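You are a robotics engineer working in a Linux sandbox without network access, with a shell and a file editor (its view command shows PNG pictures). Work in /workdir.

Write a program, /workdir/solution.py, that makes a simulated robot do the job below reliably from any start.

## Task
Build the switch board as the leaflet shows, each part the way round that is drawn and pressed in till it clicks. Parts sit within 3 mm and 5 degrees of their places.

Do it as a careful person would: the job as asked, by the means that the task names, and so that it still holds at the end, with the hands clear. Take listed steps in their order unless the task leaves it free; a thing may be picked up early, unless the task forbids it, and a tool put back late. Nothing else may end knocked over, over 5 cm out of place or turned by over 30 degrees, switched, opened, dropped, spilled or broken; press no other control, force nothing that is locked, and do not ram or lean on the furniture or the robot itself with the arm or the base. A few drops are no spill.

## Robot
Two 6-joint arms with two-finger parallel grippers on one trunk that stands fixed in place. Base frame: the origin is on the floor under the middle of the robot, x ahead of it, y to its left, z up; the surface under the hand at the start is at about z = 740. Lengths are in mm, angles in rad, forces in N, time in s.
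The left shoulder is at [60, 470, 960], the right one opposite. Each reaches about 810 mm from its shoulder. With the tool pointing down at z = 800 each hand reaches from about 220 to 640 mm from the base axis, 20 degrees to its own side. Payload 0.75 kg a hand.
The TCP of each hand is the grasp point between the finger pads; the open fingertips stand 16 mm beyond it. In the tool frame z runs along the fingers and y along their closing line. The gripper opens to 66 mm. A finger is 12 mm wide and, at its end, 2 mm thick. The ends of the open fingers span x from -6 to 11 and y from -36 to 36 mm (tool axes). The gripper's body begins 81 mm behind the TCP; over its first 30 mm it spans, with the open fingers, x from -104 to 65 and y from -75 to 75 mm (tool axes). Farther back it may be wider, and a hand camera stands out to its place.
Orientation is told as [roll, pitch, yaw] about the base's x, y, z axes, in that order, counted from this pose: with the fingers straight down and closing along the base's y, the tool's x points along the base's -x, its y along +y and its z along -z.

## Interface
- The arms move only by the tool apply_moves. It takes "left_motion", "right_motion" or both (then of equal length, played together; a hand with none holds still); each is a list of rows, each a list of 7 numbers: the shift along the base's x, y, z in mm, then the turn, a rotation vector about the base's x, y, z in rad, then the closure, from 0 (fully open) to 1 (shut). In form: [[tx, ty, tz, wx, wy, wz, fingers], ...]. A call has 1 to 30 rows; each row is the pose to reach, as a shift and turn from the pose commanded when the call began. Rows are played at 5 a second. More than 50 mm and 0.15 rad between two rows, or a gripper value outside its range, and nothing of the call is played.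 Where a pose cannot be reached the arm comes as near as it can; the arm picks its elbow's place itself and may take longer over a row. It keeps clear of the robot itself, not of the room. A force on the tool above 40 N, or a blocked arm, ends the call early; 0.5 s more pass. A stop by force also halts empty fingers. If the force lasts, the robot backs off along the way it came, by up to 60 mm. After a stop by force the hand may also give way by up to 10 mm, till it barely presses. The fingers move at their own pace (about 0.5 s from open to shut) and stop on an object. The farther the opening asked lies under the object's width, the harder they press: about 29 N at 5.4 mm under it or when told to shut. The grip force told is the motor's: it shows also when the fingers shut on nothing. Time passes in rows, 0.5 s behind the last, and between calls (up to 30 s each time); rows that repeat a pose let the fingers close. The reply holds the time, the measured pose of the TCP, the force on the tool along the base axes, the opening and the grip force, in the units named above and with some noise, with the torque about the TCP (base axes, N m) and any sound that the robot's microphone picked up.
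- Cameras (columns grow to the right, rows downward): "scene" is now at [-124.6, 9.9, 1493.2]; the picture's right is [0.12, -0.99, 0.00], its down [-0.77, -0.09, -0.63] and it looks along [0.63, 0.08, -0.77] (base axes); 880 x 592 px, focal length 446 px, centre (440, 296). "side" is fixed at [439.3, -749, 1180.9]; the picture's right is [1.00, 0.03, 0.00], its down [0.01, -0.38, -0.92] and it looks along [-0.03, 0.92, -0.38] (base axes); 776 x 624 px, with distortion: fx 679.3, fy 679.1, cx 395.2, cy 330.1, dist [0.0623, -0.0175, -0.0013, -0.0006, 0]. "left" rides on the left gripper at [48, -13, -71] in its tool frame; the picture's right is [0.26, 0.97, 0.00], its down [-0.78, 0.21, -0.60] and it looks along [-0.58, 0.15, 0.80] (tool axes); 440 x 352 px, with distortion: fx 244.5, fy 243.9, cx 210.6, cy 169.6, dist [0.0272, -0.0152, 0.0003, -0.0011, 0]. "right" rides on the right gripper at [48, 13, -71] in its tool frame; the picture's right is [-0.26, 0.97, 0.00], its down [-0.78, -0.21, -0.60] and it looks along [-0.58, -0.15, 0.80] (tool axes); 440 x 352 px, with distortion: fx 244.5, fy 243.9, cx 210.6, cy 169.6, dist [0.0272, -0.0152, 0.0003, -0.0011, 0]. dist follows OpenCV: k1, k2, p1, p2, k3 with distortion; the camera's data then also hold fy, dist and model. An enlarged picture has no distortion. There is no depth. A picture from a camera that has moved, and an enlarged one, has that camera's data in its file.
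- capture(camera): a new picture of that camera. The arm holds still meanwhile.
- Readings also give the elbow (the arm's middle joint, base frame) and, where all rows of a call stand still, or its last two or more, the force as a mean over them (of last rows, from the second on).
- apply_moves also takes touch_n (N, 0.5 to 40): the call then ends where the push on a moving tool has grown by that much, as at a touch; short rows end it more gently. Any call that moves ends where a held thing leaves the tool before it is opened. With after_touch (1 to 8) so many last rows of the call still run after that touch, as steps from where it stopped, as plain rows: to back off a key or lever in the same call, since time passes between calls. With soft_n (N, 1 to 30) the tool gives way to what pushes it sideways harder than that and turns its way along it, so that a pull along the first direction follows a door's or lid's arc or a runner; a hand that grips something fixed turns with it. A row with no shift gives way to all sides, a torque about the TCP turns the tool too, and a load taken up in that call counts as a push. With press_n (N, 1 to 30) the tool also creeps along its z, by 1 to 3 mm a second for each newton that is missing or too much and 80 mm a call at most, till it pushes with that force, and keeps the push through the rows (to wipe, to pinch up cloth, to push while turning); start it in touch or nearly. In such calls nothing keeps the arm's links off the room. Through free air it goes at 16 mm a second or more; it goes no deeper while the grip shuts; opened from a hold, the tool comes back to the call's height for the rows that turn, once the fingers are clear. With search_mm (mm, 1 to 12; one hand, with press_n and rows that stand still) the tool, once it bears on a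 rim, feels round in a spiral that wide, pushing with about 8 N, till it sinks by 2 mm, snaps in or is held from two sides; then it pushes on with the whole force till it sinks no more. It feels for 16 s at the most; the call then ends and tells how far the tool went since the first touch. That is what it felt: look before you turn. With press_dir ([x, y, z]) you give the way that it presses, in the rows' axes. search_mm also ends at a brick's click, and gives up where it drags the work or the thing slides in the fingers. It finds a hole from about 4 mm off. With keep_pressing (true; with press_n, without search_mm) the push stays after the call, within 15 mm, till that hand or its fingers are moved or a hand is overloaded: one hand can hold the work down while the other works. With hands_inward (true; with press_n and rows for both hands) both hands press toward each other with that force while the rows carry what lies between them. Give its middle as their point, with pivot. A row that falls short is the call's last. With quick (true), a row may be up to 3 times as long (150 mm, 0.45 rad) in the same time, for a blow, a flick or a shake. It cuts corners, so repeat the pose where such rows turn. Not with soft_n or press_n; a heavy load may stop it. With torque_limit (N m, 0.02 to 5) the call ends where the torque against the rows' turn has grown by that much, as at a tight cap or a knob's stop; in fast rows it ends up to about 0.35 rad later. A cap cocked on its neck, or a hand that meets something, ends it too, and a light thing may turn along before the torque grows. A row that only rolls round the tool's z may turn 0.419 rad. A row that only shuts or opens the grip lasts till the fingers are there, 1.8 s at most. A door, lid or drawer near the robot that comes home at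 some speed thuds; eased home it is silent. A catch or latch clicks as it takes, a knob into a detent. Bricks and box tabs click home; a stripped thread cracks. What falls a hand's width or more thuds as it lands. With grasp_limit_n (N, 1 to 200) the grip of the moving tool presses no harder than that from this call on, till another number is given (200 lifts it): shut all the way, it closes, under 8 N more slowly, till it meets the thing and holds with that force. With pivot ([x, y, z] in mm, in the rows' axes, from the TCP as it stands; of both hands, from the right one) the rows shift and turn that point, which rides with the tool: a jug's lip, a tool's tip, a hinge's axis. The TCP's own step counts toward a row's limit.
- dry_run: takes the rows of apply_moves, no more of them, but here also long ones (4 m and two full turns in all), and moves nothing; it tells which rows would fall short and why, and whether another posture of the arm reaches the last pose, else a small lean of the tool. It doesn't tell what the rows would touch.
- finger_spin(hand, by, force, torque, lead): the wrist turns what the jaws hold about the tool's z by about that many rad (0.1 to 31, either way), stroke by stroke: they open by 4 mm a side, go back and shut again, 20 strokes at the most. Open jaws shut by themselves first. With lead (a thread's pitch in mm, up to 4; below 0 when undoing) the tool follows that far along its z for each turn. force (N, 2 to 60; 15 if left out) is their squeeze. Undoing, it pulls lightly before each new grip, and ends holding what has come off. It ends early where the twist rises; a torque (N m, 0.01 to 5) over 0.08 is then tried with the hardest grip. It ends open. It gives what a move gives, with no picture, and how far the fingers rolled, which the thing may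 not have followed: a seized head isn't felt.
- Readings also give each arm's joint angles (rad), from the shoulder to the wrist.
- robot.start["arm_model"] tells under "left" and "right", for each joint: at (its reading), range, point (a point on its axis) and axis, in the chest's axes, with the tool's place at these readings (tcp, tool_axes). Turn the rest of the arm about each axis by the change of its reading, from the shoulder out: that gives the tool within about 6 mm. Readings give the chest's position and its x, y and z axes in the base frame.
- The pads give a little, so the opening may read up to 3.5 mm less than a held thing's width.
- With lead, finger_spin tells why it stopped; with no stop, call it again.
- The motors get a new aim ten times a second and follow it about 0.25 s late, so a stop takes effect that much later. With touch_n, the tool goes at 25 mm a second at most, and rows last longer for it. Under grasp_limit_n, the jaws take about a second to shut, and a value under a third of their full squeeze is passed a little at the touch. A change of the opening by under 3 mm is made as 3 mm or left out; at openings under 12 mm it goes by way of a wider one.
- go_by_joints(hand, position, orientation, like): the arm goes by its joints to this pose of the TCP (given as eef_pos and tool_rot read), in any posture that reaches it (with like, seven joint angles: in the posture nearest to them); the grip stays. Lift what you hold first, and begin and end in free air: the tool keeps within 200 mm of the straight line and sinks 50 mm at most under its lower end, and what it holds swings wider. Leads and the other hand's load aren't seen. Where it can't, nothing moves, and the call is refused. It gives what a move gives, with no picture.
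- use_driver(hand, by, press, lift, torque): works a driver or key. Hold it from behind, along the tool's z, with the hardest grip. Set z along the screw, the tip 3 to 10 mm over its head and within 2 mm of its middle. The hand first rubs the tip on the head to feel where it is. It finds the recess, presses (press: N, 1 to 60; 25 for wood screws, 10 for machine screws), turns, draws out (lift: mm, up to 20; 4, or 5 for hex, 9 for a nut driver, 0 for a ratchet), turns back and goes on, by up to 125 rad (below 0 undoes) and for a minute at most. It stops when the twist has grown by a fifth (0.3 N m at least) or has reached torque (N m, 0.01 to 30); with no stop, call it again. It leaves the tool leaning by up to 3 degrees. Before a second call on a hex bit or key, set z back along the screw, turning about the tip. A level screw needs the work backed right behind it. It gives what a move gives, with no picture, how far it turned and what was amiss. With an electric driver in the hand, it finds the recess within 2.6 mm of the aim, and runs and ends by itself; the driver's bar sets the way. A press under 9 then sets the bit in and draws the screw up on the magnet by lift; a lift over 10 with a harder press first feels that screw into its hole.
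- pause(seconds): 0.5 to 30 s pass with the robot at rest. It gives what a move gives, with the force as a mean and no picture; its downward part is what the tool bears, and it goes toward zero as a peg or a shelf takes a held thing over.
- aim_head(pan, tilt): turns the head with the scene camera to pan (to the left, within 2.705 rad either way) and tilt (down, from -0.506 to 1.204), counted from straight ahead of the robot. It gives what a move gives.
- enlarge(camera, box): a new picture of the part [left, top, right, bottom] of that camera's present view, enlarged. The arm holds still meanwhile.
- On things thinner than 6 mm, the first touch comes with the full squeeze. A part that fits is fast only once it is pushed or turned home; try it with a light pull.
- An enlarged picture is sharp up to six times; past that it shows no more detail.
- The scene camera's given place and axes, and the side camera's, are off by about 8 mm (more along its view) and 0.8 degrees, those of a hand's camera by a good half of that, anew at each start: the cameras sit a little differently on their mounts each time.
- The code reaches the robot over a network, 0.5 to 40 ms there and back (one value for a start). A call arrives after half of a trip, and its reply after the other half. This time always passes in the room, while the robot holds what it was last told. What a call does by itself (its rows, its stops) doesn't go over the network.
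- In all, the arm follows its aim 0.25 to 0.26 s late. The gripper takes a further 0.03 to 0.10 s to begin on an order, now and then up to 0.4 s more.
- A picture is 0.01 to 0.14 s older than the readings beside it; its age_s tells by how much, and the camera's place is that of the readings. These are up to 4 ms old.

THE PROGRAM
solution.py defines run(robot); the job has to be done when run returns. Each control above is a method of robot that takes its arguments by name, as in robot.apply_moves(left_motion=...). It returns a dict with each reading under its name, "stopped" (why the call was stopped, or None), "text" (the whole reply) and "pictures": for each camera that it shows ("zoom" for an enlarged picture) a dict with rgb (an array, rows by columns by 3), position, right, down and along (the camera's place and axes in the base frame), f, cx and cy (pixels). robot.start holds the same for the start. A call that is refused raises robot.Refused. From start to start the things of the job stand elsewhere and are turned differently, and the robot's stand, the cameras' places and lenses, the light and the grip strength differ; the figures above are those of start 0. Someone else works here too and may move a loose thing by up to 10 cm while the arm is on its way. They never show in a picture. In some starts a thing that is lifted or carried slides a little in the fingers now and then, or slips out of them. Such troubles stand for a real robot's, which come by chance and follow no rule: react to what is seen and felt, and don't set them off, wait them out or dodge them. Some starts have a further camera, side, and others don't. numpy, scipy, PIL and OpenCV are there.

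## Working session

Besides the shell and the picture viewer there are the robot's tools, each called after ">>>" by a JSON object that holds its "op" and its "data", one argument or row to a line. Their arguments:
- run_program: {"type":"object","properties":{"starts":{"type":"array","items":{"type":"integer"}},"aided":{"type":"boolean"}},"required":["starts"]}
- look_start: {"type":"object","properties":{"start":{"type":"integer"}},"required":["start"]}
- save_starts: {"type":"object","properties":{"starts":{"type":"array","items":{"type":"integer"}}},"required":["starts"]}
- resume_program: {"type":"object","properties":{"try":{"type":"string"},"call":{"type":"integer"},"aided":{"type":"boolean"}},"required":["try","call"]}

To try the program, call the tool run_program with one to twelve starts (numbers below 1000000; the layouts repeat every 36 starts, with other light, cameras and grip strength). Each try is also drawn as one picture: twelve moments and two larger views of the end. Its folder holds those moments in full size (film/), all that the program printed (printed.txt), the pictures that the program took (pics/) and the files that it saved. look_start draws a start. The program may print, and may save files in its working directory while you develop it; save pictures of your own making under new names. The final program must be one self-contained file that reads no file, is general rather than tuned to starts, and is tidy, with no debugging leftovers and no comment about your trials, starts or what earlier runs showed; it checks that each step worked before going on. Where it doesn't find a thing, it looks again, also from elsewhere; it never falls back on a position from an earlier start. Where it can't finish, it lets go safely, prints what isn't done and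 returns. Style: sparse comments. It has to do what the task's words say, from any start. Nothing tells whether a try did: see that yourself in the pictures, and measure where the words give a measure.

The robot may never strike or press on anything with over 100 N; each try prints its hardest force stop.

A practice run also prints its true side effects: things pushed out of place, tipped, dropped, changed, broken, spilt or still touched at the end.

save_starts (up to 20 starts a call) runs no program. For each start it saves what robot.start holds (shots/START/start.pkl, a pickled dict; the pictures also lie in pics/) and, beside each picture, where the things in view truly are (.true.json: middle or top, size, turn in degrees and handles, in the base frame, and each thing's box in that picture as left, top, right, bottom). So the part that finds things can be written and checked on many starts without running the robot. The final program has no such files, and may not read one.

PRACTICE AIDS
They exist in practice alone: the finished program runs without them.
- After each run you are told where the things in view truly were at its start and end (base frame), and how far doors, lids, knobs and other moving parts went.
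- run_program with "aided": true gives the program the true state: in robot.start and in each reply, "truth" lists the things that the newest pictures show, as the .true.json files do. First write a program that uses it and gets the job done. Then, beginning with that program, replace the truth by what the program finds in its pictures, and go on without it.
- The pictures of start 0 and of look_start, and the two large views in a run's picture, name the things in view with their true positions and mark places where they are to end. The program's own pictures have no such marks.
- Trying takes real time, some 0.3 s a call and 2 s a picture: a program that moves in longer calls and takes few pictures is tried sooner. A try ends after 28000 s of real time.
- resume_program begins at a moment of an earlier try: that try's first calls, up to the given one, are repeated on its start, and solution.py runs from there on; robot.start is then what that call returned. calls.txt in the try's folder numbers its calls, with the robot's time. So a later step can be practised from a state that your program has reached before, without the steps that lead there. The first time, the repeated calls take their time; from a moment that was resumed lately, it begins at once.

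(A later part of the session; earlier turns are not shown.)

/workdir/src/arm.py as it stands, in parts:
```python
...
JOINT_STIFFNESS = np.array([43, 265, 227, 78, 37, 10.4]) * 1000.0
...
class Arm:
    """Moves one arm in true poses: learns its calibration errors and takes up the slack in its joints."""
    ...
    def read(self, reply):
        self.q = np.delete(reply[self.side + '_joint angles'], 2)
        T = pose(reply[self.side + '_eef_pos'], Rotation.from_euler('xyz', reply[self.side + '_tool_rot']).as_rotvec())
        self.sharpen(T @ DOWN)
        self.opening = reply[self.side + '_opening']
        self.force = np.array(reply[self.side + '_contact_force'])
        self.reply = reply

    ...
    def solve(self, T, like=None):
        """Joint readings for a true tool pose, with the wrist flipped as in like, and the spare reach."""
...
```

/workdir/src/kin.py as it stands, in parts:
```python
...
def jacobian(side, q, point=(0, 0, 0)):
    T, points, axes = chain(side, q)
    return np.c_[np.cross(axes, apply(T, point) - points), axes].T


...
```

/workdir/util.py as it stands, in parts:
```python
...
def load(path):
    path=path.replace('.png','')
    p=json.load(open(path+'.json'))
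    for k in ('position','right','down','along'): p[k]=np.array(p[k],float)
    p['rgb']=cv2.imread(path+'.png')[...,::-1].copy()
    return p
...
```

>>> {"op": "run_program", "data": {
  "starts": [0,1,2,3]
}}

```text
start 0: the program ran to its end; ended at 114 s after 114 calls; force stops 0; side effects: none; picture: runs/011_start0/film.png
truly, at the start (base frame, mm): neutral link middle [389.0, 20.0, 751.0], turned -92.0 degrees; earth link middle [412.0, 95.0, 751.0], turned -82.0 degrees; grid frame middle [589.0, 385.0, 758.0], turned 176.0 degrees; three-pin outlet middle [436.0, 563.0, 754.0], turned 136.0 degrees; three-pin outlet middle [349.0, -67.0, 754.0], turned 42.0 degrees; fan regulator middle [351.0, 433.0, 759.0], turned 107.0 degrees; light switch middle [507.0, 570.0, 756.0], turned 126.0 degrees; light switch middle [344.0, 191.0, 756.0], turned 39.0 degrees; light switch middle [343.0, 4.0, 756.0], turned -168.0 degrees; light switch middle [448.0, -13.0, 756.0], turned -108.0 degrees; light switch middle [381.0, -232.0, 756.0], turned 132.0 degrees; light switch middle [372.0, -182.0, 756.0], turned -92.0 degrees; fuse base middle [363.0, 83.0, 754.0], turned -177.0 degrees; neon indicator middle [420.0, 221.0, 754.0], turned -11.0 degrees; bell push middle [454.0, -89.0, 756.0], turned 132.0 degrees; aerial outlet middle [430.0, 427.0, 757.0], turned -34.0 degrees
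truly, at the end (base frame, mm): neutral link middle [389.0, 20.0, 751.0], turned -92.0 degrees; earth link middle [412.0, 95.0, 751.0], turned -82.0 degrees; grid frame middle [589.0, 385.0, 758.0], turned 176.0 degrees; three-pin outlet middle [436.0, 563.0, 754.0], turned 136.0 degrees; three-pin outlet middle [349.0, -67.0, 754.0], turned 42.0 degrees; fan regulator middle [351.0, 433.0, 759.0], turned 107.0 degrees; light switch middle [507.0, 570.0, 756.0], turned 126.0 degrees; light switch middle [344.0, 191.0, 756.0], turned 39.0 degrees; light switch middle [343.0, 4.0, 756.0], turned -168.0 degrees; light switch middle [448.0, -13.0, 756.0], turned -108.0 degrees; light switch middle [381.0, -232.0, 756.0], turned 132.0 degrees; light switch middle [372.0, -182.0, 756.0], turned -92.0 degrees; fuse base middle [363.0, 83.0, 754.0], turned -177.0 degrees; neon indicator middle [420.0, 221.0, 754.0], turned -11.0 degrees; bell push middle [454.0, -89.0, 756.0], turned 132.0 degrees; aerial outlet middle [430.0, 427.0, 757.0], turned -34.0 degrees
{'stopped': None, 'text': 'every row is in reach', 'every row is in reach': '', 'pictures': {}}

start 1: the program ran to its end; ended at 115 s after 114 calls; force stops 0; side effects: none; picture: runs/011_start1/film.png
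truly, at the start (base frame, mm): neutral link middle [327.0, -180.0, 751.0], turned -64.0 degrees; earth link middle [287.0, 117.0, 751.0], turned -91.0 degrees; grid frame middle [585.0, 486.0, 758.0], turned -152.0 degrees; three-pin outlet middle [319.0, 44.0, 754.0], turned 99.0 degrees; three-pin outlet middle [375.0, 242.0, 754.0], turned 21.0 degrees; fan regulator middle [333.0, 623.0, 759.0], turned -19.0 degrees; light switch middle [271.0, 539.0, 756.0], turned -2.0 degrees; light switch middle [599.0, 285.0, 756.0], turned 20.0 degrees; light switch middle [298.0, 412.0, 756.0], turned 28.0 degrees; light switch middle [302.0, 242.0, 756.0], turned 109.0 degrees; light switch middle [398.0, -126.0, 756.0], turned 95.0 degrees; light switch middle [343.0, -259.0, 756.0], turned -141.0 degrees; fuse base middle [354.0, 161.0, 754.0], turned 150.0 degrees; neon indicator middle [338.0, 511.0, 754.0], turned 49.0 degrees; bell push middle [320.0, -86.0, 756.0], turned 172.0 degrees; aerial outlet middle [368.0, 365.0, 757.0], turned -5.0 degrees
truly, at the end (base frame, mm): neutral link middle [327.0, -180.0, 751.0], turned -64.0 degrees; earth link middle [287.0, 117.0, 751.0], turned -91.0 degrees; grid frame middle [585.0, 486.0, 758.0], turned -152.0 degrees; three-pin outlet middle [319.0, 44.0, 754.0], turned 99.0 degrees; three-pin outlet middle [375.0, 242.0, 754.0], turned 21.0 degrees; fan regulator middle [333.0, 623.0, 759.0], turned -19.0 degrees; light switch middle [271.0, 539.0, 756.0], turned -2.0 degrees; light switch middle [599.0, 285.0, 756.0], turned 20.0 degrees; light switch middle [298.0, 412.0, 756.0], turned 28.0 degrees; light switch middle [302.0, 242.0, 756.0], turned 109.0 degrees; light switch middle [398.0, -126.0, 756.0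], turned 95.0 degrees; light switch middle [343.0, -259.0, 756.0], turned -141.0 degrees; fuse base middle [354.0, 161.0, 754.0], turned 150.0 degrees; neon indicator middle [338.0, 511.0, 754.0], turned 49.0 degrees; bell push middle [320.0, -86.0, 756.0], turned 172.0 degrees; aerial outlet middle [368.0, 365.0, 757.0], turned -5.0 degrees
{'stopped': None, 'text': 'every row is in reach', 'every row is in reach': '', 'pictures': {}}

start 2: the program ran to its end; ended at 105 s after 52 calls; force stops 0; side effects: none; picture: runs/011_start2/film.png
truly, at the start (base frame, mm): neutral link middle [453.0, -398.0, 751.0], turned -138.0 degrees; earth link middle [413.0, 412.0, 751.0], turned -50.0 degrees; grid frame middle [578.0, 279.0, 758.0], turned -90.0 degrees; three-pin outlet middle [330.0, 72.0, 754.0], turned 161.0 degrees; three-pin outlet middle [358.0, -175.0, 754.0], turned -109.0 degrees; fan regulator middle [346.0, 320.0, 759.0], turned -124.0 degrees; light switch middle [323.0, 426.0, 756.0], turned 79.0 degrees; light switch middle [379.0, -64.0, 756.0], turned -14.0 degrees; light switch middle [331.0, 144.0, 756.0], turned 155.0 degrees; light switch middle [376.0, -401.0, 756.0], turned -86.0 degrees; light switch middle [388.0, -255.0, 756.0], turned -168.0 degrees; light switch middle [444.0, -255.0, 756.0], turned -104.0 degrees; fuse base middle [434.0, 12.0, 754.0], turned -10.0 degrees; neon indicator middle [410.0, 108.0, 754.0], turned 34.0 degrees; bell push middle [501.0, -150.0, 756.0], turned 127.0 degrees; aerial outlet middle [338.0, 224.0, 757.0], turned -85.0 degrees
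truly, at the end (base frame, mm): neutral link middle [453.0, -398.0, 751.0], turned -138.0 degrees; earth link middle [413.0, 412.0, 751.0], turned -50.0 degrees; grid frame middle [578.0, 279.0, 758.0], turned -90.0 degrees; three-pin outlet middle [330.0, 72.0, 754.0], turned 161.0 degrees; three-pin outlet middle [358.0, -175.0, 754.0], turned -109.0 degrees; fan regulator middle [346.0, 320.0, 759.0], turned -124.0 degrees; light switch middle [323.0, 426.0, 756.0], turned 79.0 degrees; light switch middle [379.0, -64.0, 756.0], turned -14.0 degrees; light switch middle [331.0, 144.0, 756.0], turned 155.0 degrees; light switch middle [376.0, -401.0, 756.0], turned -86.0 degrees; light switch middle [388.0, -255.0, 756.0], turned -168.0 degrees; light switch middle [444.0, -255.0, 756.0], turned -104.0 degrees; fuse base middle [434.0, 12.0, 754.0], turned -10.0 degrees; neon indicator middle [410.0, 108.0, 754.0], turned 34.0 degrees; bell push middle [501.0, -150.0, 756.0], turned 127.0 degrees; aerial outlet middle [338.0, 224.0, 757.0], turned -85.0 degrees
{'stopped': None, 'text': 'every row is in reach', 'every row is in reach': '', 'pictures': {}}

start 3: the program ran to its end; ended at 107 s after 52 calls; force stops 0; side effects: none; picture: runs/011_start3/film.png
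truly, at the start (base frame, mm): neutral link middle [577.0, -156.0, 751.0], turned 177.0 degrees; earth link middle [398.0, 362.0, 751.0], turned -22.0 degrees; grid frame middle [584.0, 323.0, 758.0], turned -23.0 degrees; three-pin outlet middle [299.0, 145.0, 754.0], turned -169.0 degrees; three-pin outlet middle [356.0, -183.0, 754.0], turned -91.0 degrees; fan regulator middle [294.0, 372.0, 759.0], turned 35.0 degrees; light switch middle [329.0, 298.0, 756.0], turned -71.0 degrees; light switch middle [303.0, -106.0, 756.0], turned -65.0 degrees; light switch middle [308.0, 59.0, 756.0], turned -133.0 degrees; light switch middle [505.0, 155.0, 756.0], turned -108.0 degrees; light switch middle [292.0, -373.0, 756.0], turned -16.0 degrees; light switch middle [376.0, -304.0, 756.0], turned 106.0 degrees; fuse base middle [365.0, -24.0, 754.0], turned -19.0 degrees; neon indicator middle [443.0, 150.0, 754.0], turned 93.0 degrees; bell push middle [346.0, -369.0, 756.0], turned -35.0 degrees; aerial outlet middle [298.0, -271.0, 757.0], turned 158.0 degrees
truly, at the end (base frame, mm): neutral link middle [577.0, -156.0, 751.0], turned 177.0 degrees; earth link middle [398.0, 362.0, 751.0], turned -22.0 degrees; grid frame middle [584.0, 323.0, 758.0], turned -23.0 degrees; three-pin outlet middle [299.0, 145.0, 754.0], turned -169.0 degrees; three-pin outlet middle [356.0, -183.0, 754.0], turned -91.0 degrees; fan regulator middle [294.0, 372.0, 759.0], turned 35.0 degrees; light switch middle [329.0, 298.0, 756.0], turned -71.0 degrees; light switch middle [303.0, -106.0, 756.0], turned -65.0 degrees; light switch middle [308.0, 59.0, 756.0], turned -133.0 degrees; light switch middle [505.0, 155.0, 756.0], turned -108.0 degrees; light switch middle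 [292.0, -373.0, 756.0], turned -16.0 degrees; light switch middle [376.0, -304.0, 756.0], turned 106.0 degrees; fuse base middle [365.0, -24.0, 754.0], turned -19.0 degrees; neon indicator middle [443.0, 150.0, 754.0], turned 93.0 degrees; bell push middle [346.0, -369.0, 756.0], turned -35.0 degrees; aerial outlet middle [298.0, -271.0, 757.0], turned 158.0 degrees
{'stopped': None, 'text': 'every row is in reach', 'every row is in reach': '', 'pictures': {}}
```

```bash
cd /workdir; cat > an16.py <<'E'
from bundle import *
from w0 import *
for k in range(4):
    d=pickle.load(open(f'runs/011_start{k}/log.pkl','rb')); B=np.c_[d['rad'],d['tan'],Z]; print('==',k,np.degrees(d['log'][0]['q']))
    for tag in dict.fromkeys(l['tag'] for l in d['log']):
        L=[l for l in d['log'] if l['tag']==tag]; c=np.array([l['cmd'][:3] for l in L])@B; p=np.array([l['pos'] for l in L])@B; print(tag)
        if k<2:
            for j in range(3): print('  ',' '.join(f'{v:.1f}' for v in (p-p[0])[:,j]))
        else:
            e=p-c; e-=e[1:].mean(0)
            for j in range(3): print('  ',' '.join(f'{v:.1f}' for v in e[:,j]),' sd',e[1:,j].std().round(2))
E
python3 an16.py
```

```text
== 0 [33.9 37.9 66.7  0.2 75.2 33.4]
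z
   0.0 0.1 -0.0 -0.0 -0.2 -0.2 -0.2 -0.6 -0.6 0.1 -0.3 -0.6 -0.8 -0.5 -0.6 -0.5 -0.6 -0.7
   0.0 -0.1 -0.1 -0.1 -0.2 -0.1 -0.1 -0.0 -0.0 -0.0 0.1 -0.0 -0.1 0.0 -0.0 -0.5 -0.3 -0.4
   0.0 -0.8 -1.1 -2.2 -4.4 -4.7 -4.9 -5.9 -6.2 -6.4 -7.3 -8.6 -8.9 -9.3 -10.1 -11.4 -12.3 -12.6
tan
   0.0 0.1 0.1 0.0 -0.0 -0.1 -0.1 -0.1 -0.0 -0.1 -0.1 -0.1 -0.3 -0.1 -0.1 -0.2 -0.4 -0.5 -0.5 -0.6 -0.5 -0.5 -0.5 -0.5 -0.5 -0.5 -0.7 -0.7 -0.8 -0.6 -0.6 -0.5 -0.5 -0.5 -0.7 -0.4 -0.4 -0.4 -0.2 -0.2
   0.0 -0.1 -0.0 0.0 0.2 0.3 0.4 0.4 1.3 1.4 1.4 1.8 2.0 3.0 3.1 3.5 3.8 4.0 4.0 4.1 4.1 4.2 4.3 4.3 4.2 4.2 4.1 4.0 3.9 2.9 2.9 2.8 2.7 2.6 2.1 1.2 1.0 0.9 -0.0 -0.4
   0.0 -0.1 -0.3 -0.7 -0.9 -1.0 -1.2 -1.5 -1.6 -1.7 -1.9 -2.1 -2.5 -2.5 -2.6 -2.8 -3.0 -3.2 -3.4 -3.5 -3.6 -3.8 -3.8 -3.9 -4.0 -4.1 -4.1 -4.2 -4.4 -4.5 -4.5 -4.6 -4.6 -4.6 -4.5 -4.7 -4.7 -4.8 -4.7 -4.8
rad
   0.0 0.1 0.1 -0.1 0.0 1.1 1.3 1.5 1.6 1.7 2.4 3.5 3.7 4.2 4.4 4.5 4.6 5.2 5.3 5.3 5.3 5.3 5.2 5.2 5.0 4.9 3.9 3.4 2.4 2.3 1.9 1.5 0.8 -0.1 -0.1 -1.2 -1.3 -2.7 -2.7 -3.7
   0.0 -0.1 -0.2 -0.3 -0.4 -0.4 -0.6 -0.6 -0.6 -0.7 -0.7 -0.8 -0.8 -0.9 -0.9 -1.0 -1.0 -1.1 -1.1 -1.1 -1.1 -1.1 -1.1 -1.1 -1.2 -1.3 -1.0 -1.2 -1.2 -1.2 -1.2 -1.3 -1.3 -1.4 -1.4 -1.4 -1.5 -1.1 -1.1 -1.1
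   0.0 0.0 0.0 0.3 0.4 1.2 1.3 1.4 1.5 1.5 1.4 2.3 2.3 2.1 2.2 2.3 2.3 2.5 2.6 2.6 2.5 2.4 2.2 2.0 1.7 1.5 0.4 -0.4 -2.0 -2.2 -2.5 -2.7 -4.1 -5.1 -5.2 -6.0 -6.1 -7.8 -7.8 -9.5
down
   0.0 0.9 1.8 2.1 1.9 2.2 2.9 1.9 2.0 2.7 3.0 3.2
   0.0 0.0 -0.1 -0.1 -0.2 -0.1 -0.1 -0.1 -0.1 -0.0 -0.2 -0.1
   0.0 0.0 -0.1 -0.3 -1.8 -2.2 -2.5 -5.1 -5.3 -6.0 -7.4 -7.8
== 1 [ 45.2  50.   56.7 -42.9  47.2  67.7]
z
   0.0 -0.1 -0.2 -0.2 -0.1 0.0 0.1 0.1 0.2 0.7 0.7 1.0 1.3 0.5 0.2 -0.0 0.0 0.1
   0.0 0.1 1.5 1.5 1.5 1.6 1.7 1.8 1.7 1.7 1.9 2.1 1.9 2.0 2.2 2.2 2.1 2.2
   0.0 -0.2 -2.6 -3.0 -4.0 -4.5 -5.4 -5.6 -6.2 -6.3 -6.6 -7.0 -8.0 -9.3 -11.9 -13.1 -13.3 -13.6
tan
   0.0 0.0 -0.1 0.1 0.6 0.5 0.4 -0.5 -0.7 -0.7 -0.5 -0.5 -1.3 -1.4 -1.5 -1.3 -1.6 -1.7 -1.6 -1.7 -1.6 -1.7 -1.6 -1.5 -1.4 -1.4 -1.3 -1.2 -1.0 -0.7 -0.5 -0.5 -0.5 -0.5 -0.6 -1.0 -0.6 -0.5 -0.6 -0.6
   0.0 0.0 0.1 0.4 1.8 2.0 2.5 2.6 2.7 2.8 3.0 3.1 3.6 3.8 3.9 4.0 5.2 5.2 5.4 5.5 5.5 5.5 5.5 5.5 5.4 5.4 5.5 5.3 4.9 4.7 4.6 4.5 3.5 3.4 3.2 2.7 1.9 1.7 1.2 1.0
   0.0 -0.3 -0.5 -0.8 -0.8 -1.1 -1.6 -3.5 -3.7 -3.9 -3.8 -4.0 -6.0 -6.3 -6.4 -6.5 -6.7 -6.8 -6.9 -6.9 -7.0 -7.0 -6.9 -6.8 -6.7 -6.7 -6.3 -6.2 -5.8 -5.3 -5.2 -5.2 -5.0 -5.1 -5.1 -4.8 -4.7 -4.7 -4.8 -4.9
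rad
   0.0 0.1 0.3 0.3 1.1 1.9 2.0 2.1 2.2 3.5 3.6 4.4 4.4 4.6 4.6 5.8 5.8 5.8 5.9 5.9 6.0 5.8 3.9 3.8 3.2 3.1 3.0 2.9 1.9 0.8 -0.2 -0.2 -0.8 -0.9 -1.0 -1.1 -1.7 -3.4 -3.5 -4.2
   0.0 -0.1 -0.2 -0.3 -0.6 -0.7 -0.7 -0.7 -0.7 -1.0 -1.0 -1.0 -1.1 -1.1 -1.1 -1.6 -1.4 -1.4 -1.4 -1.4 -1.4 -0.9 -0.7 -0.8 -0.5 -0.5 -0.5 -0.6 -0.7 -0.4 -0.6 -0.7 -0.6 -0.6 -0.6 -0.6 -0.6 -0.1 -0.2 -0.1
   0.0 0.1 0.2 0.3 1.5 1.8 1.9 1.9 1.9 1.7 1.8 1.8 1.9 1.9 1.4 1.0 1.0 1.0 1.1 1.0 1.0 0.5 -3.4 -3.6 -4.6 -4.8 -5.0 -5.1 -6.8 -8.7 -10.9 -10.9 -12.1 -12.2 -12.2 -12.2 -13.6 -16.6 -16.5 -17.8
down
   0.0 0.6 0.7 1.0 0.6 0.5 1.0 1.0 1.7 2.3 2.8 2.9
   0.0 0.1 -0.1 -0.1 -0.1 -0.2 -0.4 -0.7 -0.8 -0.9 -0.9 -1.1
   0.0 0.5 0.2 0.4 -1.4 -1.5 -1.3 -1.5 -1.1 -0.7 -0.5 -3.6
== 2 [34.  37.7 67.3  0.2 74.9 33.8]
runup
   0.3 -0.1 -0.2 0.1 -0.3 0.0 0.2 0.2 0.5 -0.4 -0.2 0.4 -0.1 0.1 0.0 -0.2  sd 0.24
   0.4 0.5 0.4 0.4 0.2 0.7 0.4 0.4 -0.9 0.2 0.8 -1.2 -0.4 -1.6 -0.3 0.3  sd 0.7
   -0.1 -0.3 -0.1 -0.0 -0.7 1.8 1.3 -0.1 0.8 -2.5 -1.3 0.6 0.5 0.6 -0.5 -0.0  sd 1.01
shake
   0.9 -0.5 -0.2 -0.0 -0.6 0.5 0.4 -0.6 0.4 1.0 2.1 -0.8 -0.1 -0.6 -0.2 -0.8  sd 0.76
   -0.2 -0.2 -0.1 0.4 0.1 -0.2 0.0 -0.1 0.5 0.4 -0.5 -0.5 0.1 0.2 -0.0 -0.2  sd 0.29
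   1.9 2.5 1.3 0.8 0.4 1.8 0.8 -1.2 -1.0 3.0 2.9 -2.8 -1.4 -1.6 -1.7 -3.5  sd 2.0
dither
   -0.4 0.3 -0.5 -0.6 -0.5 -0.4 -0.2 0.4 0.3 1.0 0.5 0.6 -0.0 0.2 -0.4 -0.6  sd 0.48
   0.7 0.5 0.1 0.1 -0.2 -0.9 -0.3 0.6 -0.3 -0.8 -0.0 0.6 0.1 -0.2 0.4 0.2  sd 0.44
   0.4 0.4 -0.1 0.5 -0.0 0.1 -1.3 3.5 1.3 0.4 -1.0 1.0 -1.8 0.7 -3.2 -0.2  sd 1.47
== 3 [ 45.4  49.6  57.3 -42.9  47.3  67.8]
runup
   0.6 0.1 0.5 -0.4 0.7 -0.4 -0.3 -0.8 -0.7 0.5 0.7 0.3 -0.5 -0.4 0.8 -0.1  sd 0.53
   1.2 1.1 0.6 0.3 0.1 0.3 -0.1 0.2 -1.3 0.0 1.1 -1.4 -0.6 -0.5 0.8 -0.6  sd 0.73
   0.9 1.3 0.6 -1.6 0.7 -0.4 -1.1 -1.0 -0.1 0.9 0.9 0.4 -1.1 -0.4 0.5 -0.3  sd 0.85
shake
   0.9 1.2 0.7 -0.1 -0.5 -0.2 -0.7 -0.8 0.9 1.6 -0.6 -0.7 -0.2 0.8 -0.1 -1.3  sd 0.81
   -0.6 0.5 -0.0 -0.3 -0.4 -0.7 0.0 -0.2 -0.4 -0.2 -0.6 -0.1 0.2 0.5 1.0 0.6  sd 0.46
   3.6 4.2 3.4 2.3 1.0 1.1 -1.8 -1.8 -1.3 3.8 2.1 -2.5 -3.4 0.3 -2.1 -5.8  sd 2.82
dither
   -0.7 -0.1 0.1 1.1 -0.2 0.0 -0.7 -0.1 0.3 0.1 0.1 -0.9 0.6 0.8 -0.3 -0.8  sd 0.54
   0.2 -0.3 -0.3 -0.5 -0.6 0.4 0.8 1.5 -0.9 -0.1 0.3 -0.0 -0.0 -0.6 0.1 0.2  sd 0.59
   -0.0 0.8 0.4 3.7 1.1 0.2 -2.4 2.8 1.3 -0.9 -1.5 -1.9 -0.5 2.1 -3.8 -0.8  sd 1.96
```

```bash
cd /workdir && cat > an16.py <<'E'
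from bundle import *
from w0 import *
for k in range(1):
    d=pickle.load(open(f'runs/011_start{k}/log.pkl','rb')); J=jacobian('left',d['log'][0]['q'])
    for tag in ('tan','rad'):
        L=[l for l in d['log'] if l['tag']==tag]; q=np.array([l['q'] for l in L]); print(tag,np.linalg.solve(J,L[1]['cmd']-L[0]['cmd'])*1000)
        for j in ((0,3,5) if tag=='tan' else (1,2,4)): print('  ',j,' '.join(f'{v:.1f}' for v in (q-q[0])[:,j]*1000))
        print('   F',' '.join(f"{l['force']@d[tag]:.0f}" for l in L))
log=pickle.load(open('runs/008_start0/log.pkl','rb')); a=Arm.__new__(Arm); a.side='left'
for j in (3,4):
    L=[l for l in log if l['tag'][0]=='play' and l['tag'][1]==0 and l['tag'][2]==j]; q=[];F=[]
    for l in L: a.read(l['r']); q.append(a.q); F.append(np.r_[a.force,np.array(l['r']['left_torque'])*1000]@jacobian('left',a.q)/JOINT_STIFFNESS*-1000)
    q=np.array(q); F=np.array(F); print('joint',j,[l['tag'][3] for l in L])
    for i in range(6): print('  ',i,' '.join(f'{v:.1f}' for v in (q-q[0])[:,i]*1000),'   | ',' '.join(f'{v:.0f}' for v in F[:,i]))
E
python3 an16.py
```

```text
tan [-0.7 -0.   0.   0.   0.  -0.7]
   0 0.0 0.1 0.0 0.0 -0.4 -0.5 -0.7 -0.9 -2.6 -2.7 -2.7 -3.7 -4.0 -5.6 -5.7 -6.7 -7.2 -7.5 -7.5 -7.7 -7.8 -7.9 -8.0 -8.0 -7.9 -7.9 -7.7 -7.5 -6.9 -5.0 -4.9 -4.7 -4.6 -4.2 -3.4 -1.6 -1.3 -1.2 0.7 1.3
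   3 0.0 0.0 0.0 -0.0 -0.1 -0.1 -0.1 0.3 0.3 0.3 0.3 0.5 0.4 -0.3 -0.3 -0.2 -0.5 -0.3 -0.3 -0.3 -0.4 -0.4 -0.4 -0.4 -0.4 -0.4 -0.4 -0.3 -1.6 -1.7 -1.7 -1.7 -1.7 -1.7 -1.7 -1.7 -1.7 -1.6 -1.7 -1.6
   5 0.0 0.1 0.0 -0.0 -0.3 -0.4 -0.5 -0.8 -2.6 -2.7 -2.7 -3.9 -4.1 -5.4 -5.5 -6.7 -7.0 -7.4 -7.4 -7.5 -7.5 -7.7 -7.7 -7.7 -7.7 -7.7 -7.5 -7.3 -6.6 -6.2 -6.1 -6.0 -5.9 -5.6 -4.7 -2.9 -2.7 -2.6 -0.7 1.8
   F 0 -1 -0 0 -1 -1 1 -0 -2 0 -0 -1 -0 -1 -1 -1 -1 0 -1 -2 -1 1 -1 -0 0 -0 1 0 0 -0 0 1 1 -0 1 0 1 1 1 1
rad [-0.   1.3 -2.4 -0.   1.1  0. ]
   1 0.0 0.3 0.4 0.0 0.1 0.7 1.3 0.7 1.6 1.7 4.3 7.6 7.8 10.6 10.7 10.8 11.4 13.8 13.9 13.9 14.0 14.2 14.5 15.2 15.6 15.4 15.8 15.6 15.9 15.8 16.0 14.8 14.8 15.1 15.1 13.9 13.9 13.5 12.9 13.3
   2 0.0 -0.5 -0.7 -1.0 -1.5 -5.4 -6.7 -6.1 -8.1 -8.3 -12.9 -21.9 -22.3 -26.7 -27.2 -27.7 -28.8 -33.8 -34.3 -34.3 -34.2 -34.2 -34.1 -34.6 -34.3 -33.2 -30.1 -26.9 -22.1 -21.1 -20.5 -17.5 -12.5 -9.6 -9.2 -4.3 -4.0 2.9 3.9 9.2
   4 0.0 0.2 0.2 1.4 1.6 1.7 2.4 0.6 2.0 2.0 3.9 9.5 9.5 11.4 11.6 11.7 12.3 15.2 15.3 15.3 15.2 15.0 15.5 16.4 16.1 15.3 15.9 14.4 12.2 11.4 12.1 10.4 7.2 6.8 6.6 4.8 4.7 1.7 1.3 -1.9
   F 0 -8 -6 -14 -14 -19 -18 -17 -15 -14 -20 -17 -15 -20 -18 -17 -16 -19 -18 -8 -7 1 1 0 4 6 9 9 12 10 11 13 12 14 13 15 13 16 15 12
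joint 3 [3, 4, 4, 3, 2, 1, 0, -1, -2, -2, -1, 0, 1, 2, 3, 0]
   0 0.0 -0.6 -0.5 0.2 -0.5 -0.2 -0.5 -0.4 -0.3 -0.4 -0.3 -0.3 0.0 0.2 0.3 -0.6    |  1 -8 -7 2 3 -19 0 3 10 -10 4 4 13 1 -7 0
   1 0.0 -1.0 -1.7 -1.4 -2.1 -1.9 -1.8 -2.3 -2.4 -2.5 -3.1 -3.9 -4.2 -4.2 -4.9 -4.4    |  -13 -11 -11 -13 -9 -4 -9 -8 -7 -8 -8 -3 -4 -0 2 2
   2 0.0 0.4 -0.0 -2.3 -2.7 -3.0 -4.3 -4.5 -4.9 -5.3 -5.8 -8.5 -8.3 -8.1 -7.6 -8.5    |  -13 -10 -10 -14 -6 4 -9 -3 -4 -4 -6 2 2 10 13 13
   3 0.0 10.3 14.1 2.9 -6.0 -17.0 -26.8 -41.2 -52.2 -52.2 -41.4 -37.0 -26.3 -9.7 2.6 -26.7    |  2 0 1 0 -0 -5 -1 -0 1 -2 1 2 3 1 -1 -1
   4 0.0 0.6 0.1 1.5 1.2 1.2 2.3 2.0 2.3 2.6 2.4 9.2 9.1 5.2 5.6 5.7    |  -23 -11 -10 -20 2 34 -12 11 5 7 -3 19 24 50 58 54
   5 0.0 0.4 -0.4 1.5 0.2 -0.4 -0.7 -1.0 -0.6 -0.6 -2.6 3.1 2.6 1.2 -1.8 -3.2    |  -1 1 -0 -2 -3 4 1 2 1 3 2 3 -3 1 -3 -1
joint 4 [3, 4, 4, 3, 2, 1, 0, -1, -2, -2, -1, 0, 1, 2, 3, 0]
   0 0.0 -0.1 0.0 0.0 0.3 0.5 0.7 1.4 1.5 1.5 1.2 1.5 1.5 0.5 0.7 0.8    |  -3 3 1 -4 -3 8 6 3 -0 -11 -11 -2 -1 8 9 8
   1 0.0 -0.4 -0.7 -0.8 -1.1 -0.8 -0.9 -1.0 -1.6 -1.3 -2.1 -2.1 -2.4 -2.5 -3.2 -2.3    |  -4 4 2 -6 1 3 -3 -7 -2 -5 4 -8 2 -10 1 -4
   2 0.0 0.4 0.8 0.8 0.9 3.5 3.3 3.1 2.4 1.5 3.0 2.9 3.0 2.7 3.2 1.7    |  -2 18 16 -3 7 17 -1 -6 1 -1 20 -3 15 -13 8 -3
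   3 0.0 -0.0 0.0 0.0 -0.7 -4.0 -4.0 -5.3 0.2 0.4 0.4 0.4 0.4 -1.1 -1.0 -3.9    |  -2 -1 -1 -1 -1 1 0 -0 1 -2 -1 -2 -1 1 0 1
   4 0.0 0.1 0.0 0.2 -1.6 -13.7 -13.6 -19.8 -23.6 -23.3 -27.5 -23.0 -22.3 -4.0 -3.7 -8.6    |  11 85 79 14 24 69 4 -17 3 2 84 17 81 -26 38 -10
   5 0.0 -0.1 0.0 0.0 0.4 1.6 1.7 2.9 1.4 2.9 0.7 1.0 1.0 0.6 0.7 0.6    |  2 1 1 4 3 2 1 -1 1 -1 -2 -7 -1 -1 -0 4
```

```bash
cd /workdir && ls && cat build.py && cat src/geom.py src/kin.py
```

```text
an1.py
an10.py
an11.py
an12.py
an13.py
an14.py
an15.py
an16.py
an2.py
an3.py
an4.py
an5.py
an6.py
an7.py
an8.py
an9.py
build.py
bundle.py
meas1.py
meas2.py
pics
runs
shots
solution.py
src
start0
tmp
util.py
import sys,re
out=''
for n in sys.argv[1:]:
    t=open(f'/workdir/src/{n}.py').read()
    t=re.sub(r'^from \w+ import \*\n','',t,flags=re.M)
    out+=t.strip('\n')+'\n\n\n'
open('/workdir/solution.py','w').write(out.rstrip('\n')+'\n')
import itertools

import cv2
import numpy as np
from scipy.spatial import ConvexHull
from scipy.spatial.transform import Rotation

BENCH_Z = 740.0
X, Y, Z = np.eye(3)


# ---------------------------------------------------------------- poses

def pose(shift=(0, 0, 0), turn=(0, 0, 0)):
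    T = np.eye(4)
    T[:3, :3] = cv2.Rodrigues(np.array(turn, float))[0]
    T[:3, 3] = shift
    return T


def flat(x, y, z, yaw=0.0):
    return pose((x, y, z), (0, 0, yaw))


def inv(T):
    out = np.eye(4)
    out[:3, :3] = T[:3, :3].T
    out[:3, 3] = -T[:3, :3].T @ T[:3, 3]
    return out


def apply(T, points):
    return np.asarray(points, float) @ T[:3, :3].T + T[:3, 3]


def rotvec(T):
    return Rotation.from_matrix(T[:3, :3]).as_rotvec()


def twist(T):
    return np.r_[T[:3, 3], rotvec(T)]


def yaw_of(T):
    return np.arctan2(T[1, 0] - T[0, 1], T[0, 0] + T[1, 1])


def tilt_of(T):
    return np.arccos(np.clip(T[2, 2], -1, 1))


def wrap(angle, period=2 * np.pi):
    return (angle + period / 2) % period - period / 2


def norm(v):
    return np.linalg.norm(v, axis=-1)


def unit(v):
    return v / np.maximum(norm(v), 1e-9)[..., None]
from parts import *


# ---------------------------------------------------------------- arm kinematics

SIDES = {'left': -1, 'right': 1}
UPPER_ARM, FOREARM, HAND = np.array([59.55, 0, 300]), 300.0, 199.8
Q_LOW = np.array([-3.05, -1.81, 0.26, -3.05, -1.83, -3.05])
Q_HIGH = np.array([3.05, 1.2217, 3.10, 3.05, 2.19, 3.05])


def shoulder(side):
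    return np.array([60.0, -470.0 * SIDES[side], 960.0])


def chain(side, q):
    """Tool pose, and a point and the axis of each joint."""
    s = SIDES[side]
    T, points, axes = np.eye(4), [], []
    for offset, axis, angle in zip((shoulder(side), 0 * Z, UPPER_ARM, FOREARM * Z, 0 * Z, 0 * Z),
                                   (s * Z, Y, Y, s * Z, Y, s * Z), q):
        T = T @ pose(offset, axis * angle)
        points.append(T[:3, 3])
        axes.append(T[:3, :3] @ axis)
    return T @ pose(HAND * Z), np.array(points), np.array(axes)


def forward(side, q):
    return chain(side, q)[0]


def jacobian(side, q, point=(0, 0, 0)):
    T, points, axes = chain(side, q)
    return np.c_[np.cross(axes, apply(T, point) - points), axes].T


def inverse(side, T):
    """Joint angles for a tool pose, and the spare reach of the wrist in mm."""
    s = SIDES[side]
    wrist = T[:3, 3] - HAND * T[:3, 2] - shoulder(side)
    heading, out, high = np.arctan2(wrist[1], wrist[0]), np.hypot(wrist[0], wrist[1]), wrist[2]
    upper, bend = norm(UPPER_ARM), np.arctan2(UPPER_ARM[0], UPPER_ARM[2])
    elbow_out, elbow_high = upper * np.sin(Q_HIGH[1] + bend), upper * np.cos(Q_HIGH[1] + bend)
    if high > 2 * elbow_high:
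        limit = np.sqrt(max((upper + FOREARM) ** 2 - high ** 2, 1))
    else:
        limit = elbow_out + np.sqrt(max(FOREARM ** 2 - (high - elbow_high) ** 2, 1))
    spare, out = limit - out, min(out, limit - 0.3)
    span = np.clip(np.hypot(out, high), 10, upper + FOREARM - 0.01)
    lift = np.arctan2(out, high) - np.arccos((upper ** 2 + span ** 2 - FOREARM ** 2) / (2 * upper * span)) - bend
    elbow = np.arccos((span ** 2 - upper ** 2 - FOREARM ** 2) / (2 * upper * FOREARM)) + bend
    R = (pose(turn=heading * Z) @ pose(turn=(lift + elbow) * Y))[:3, :3].T @ T[:3, :3]
    return np.array([s * heading, lift, elbow, s * np.arctan2(R[1, 2], R[0, 2]),
                     np.arccos(np.clip(R[2, 2], -1, 1)), s * np.arctan2(R[2, 1], -R[2, 0])]), spare
```

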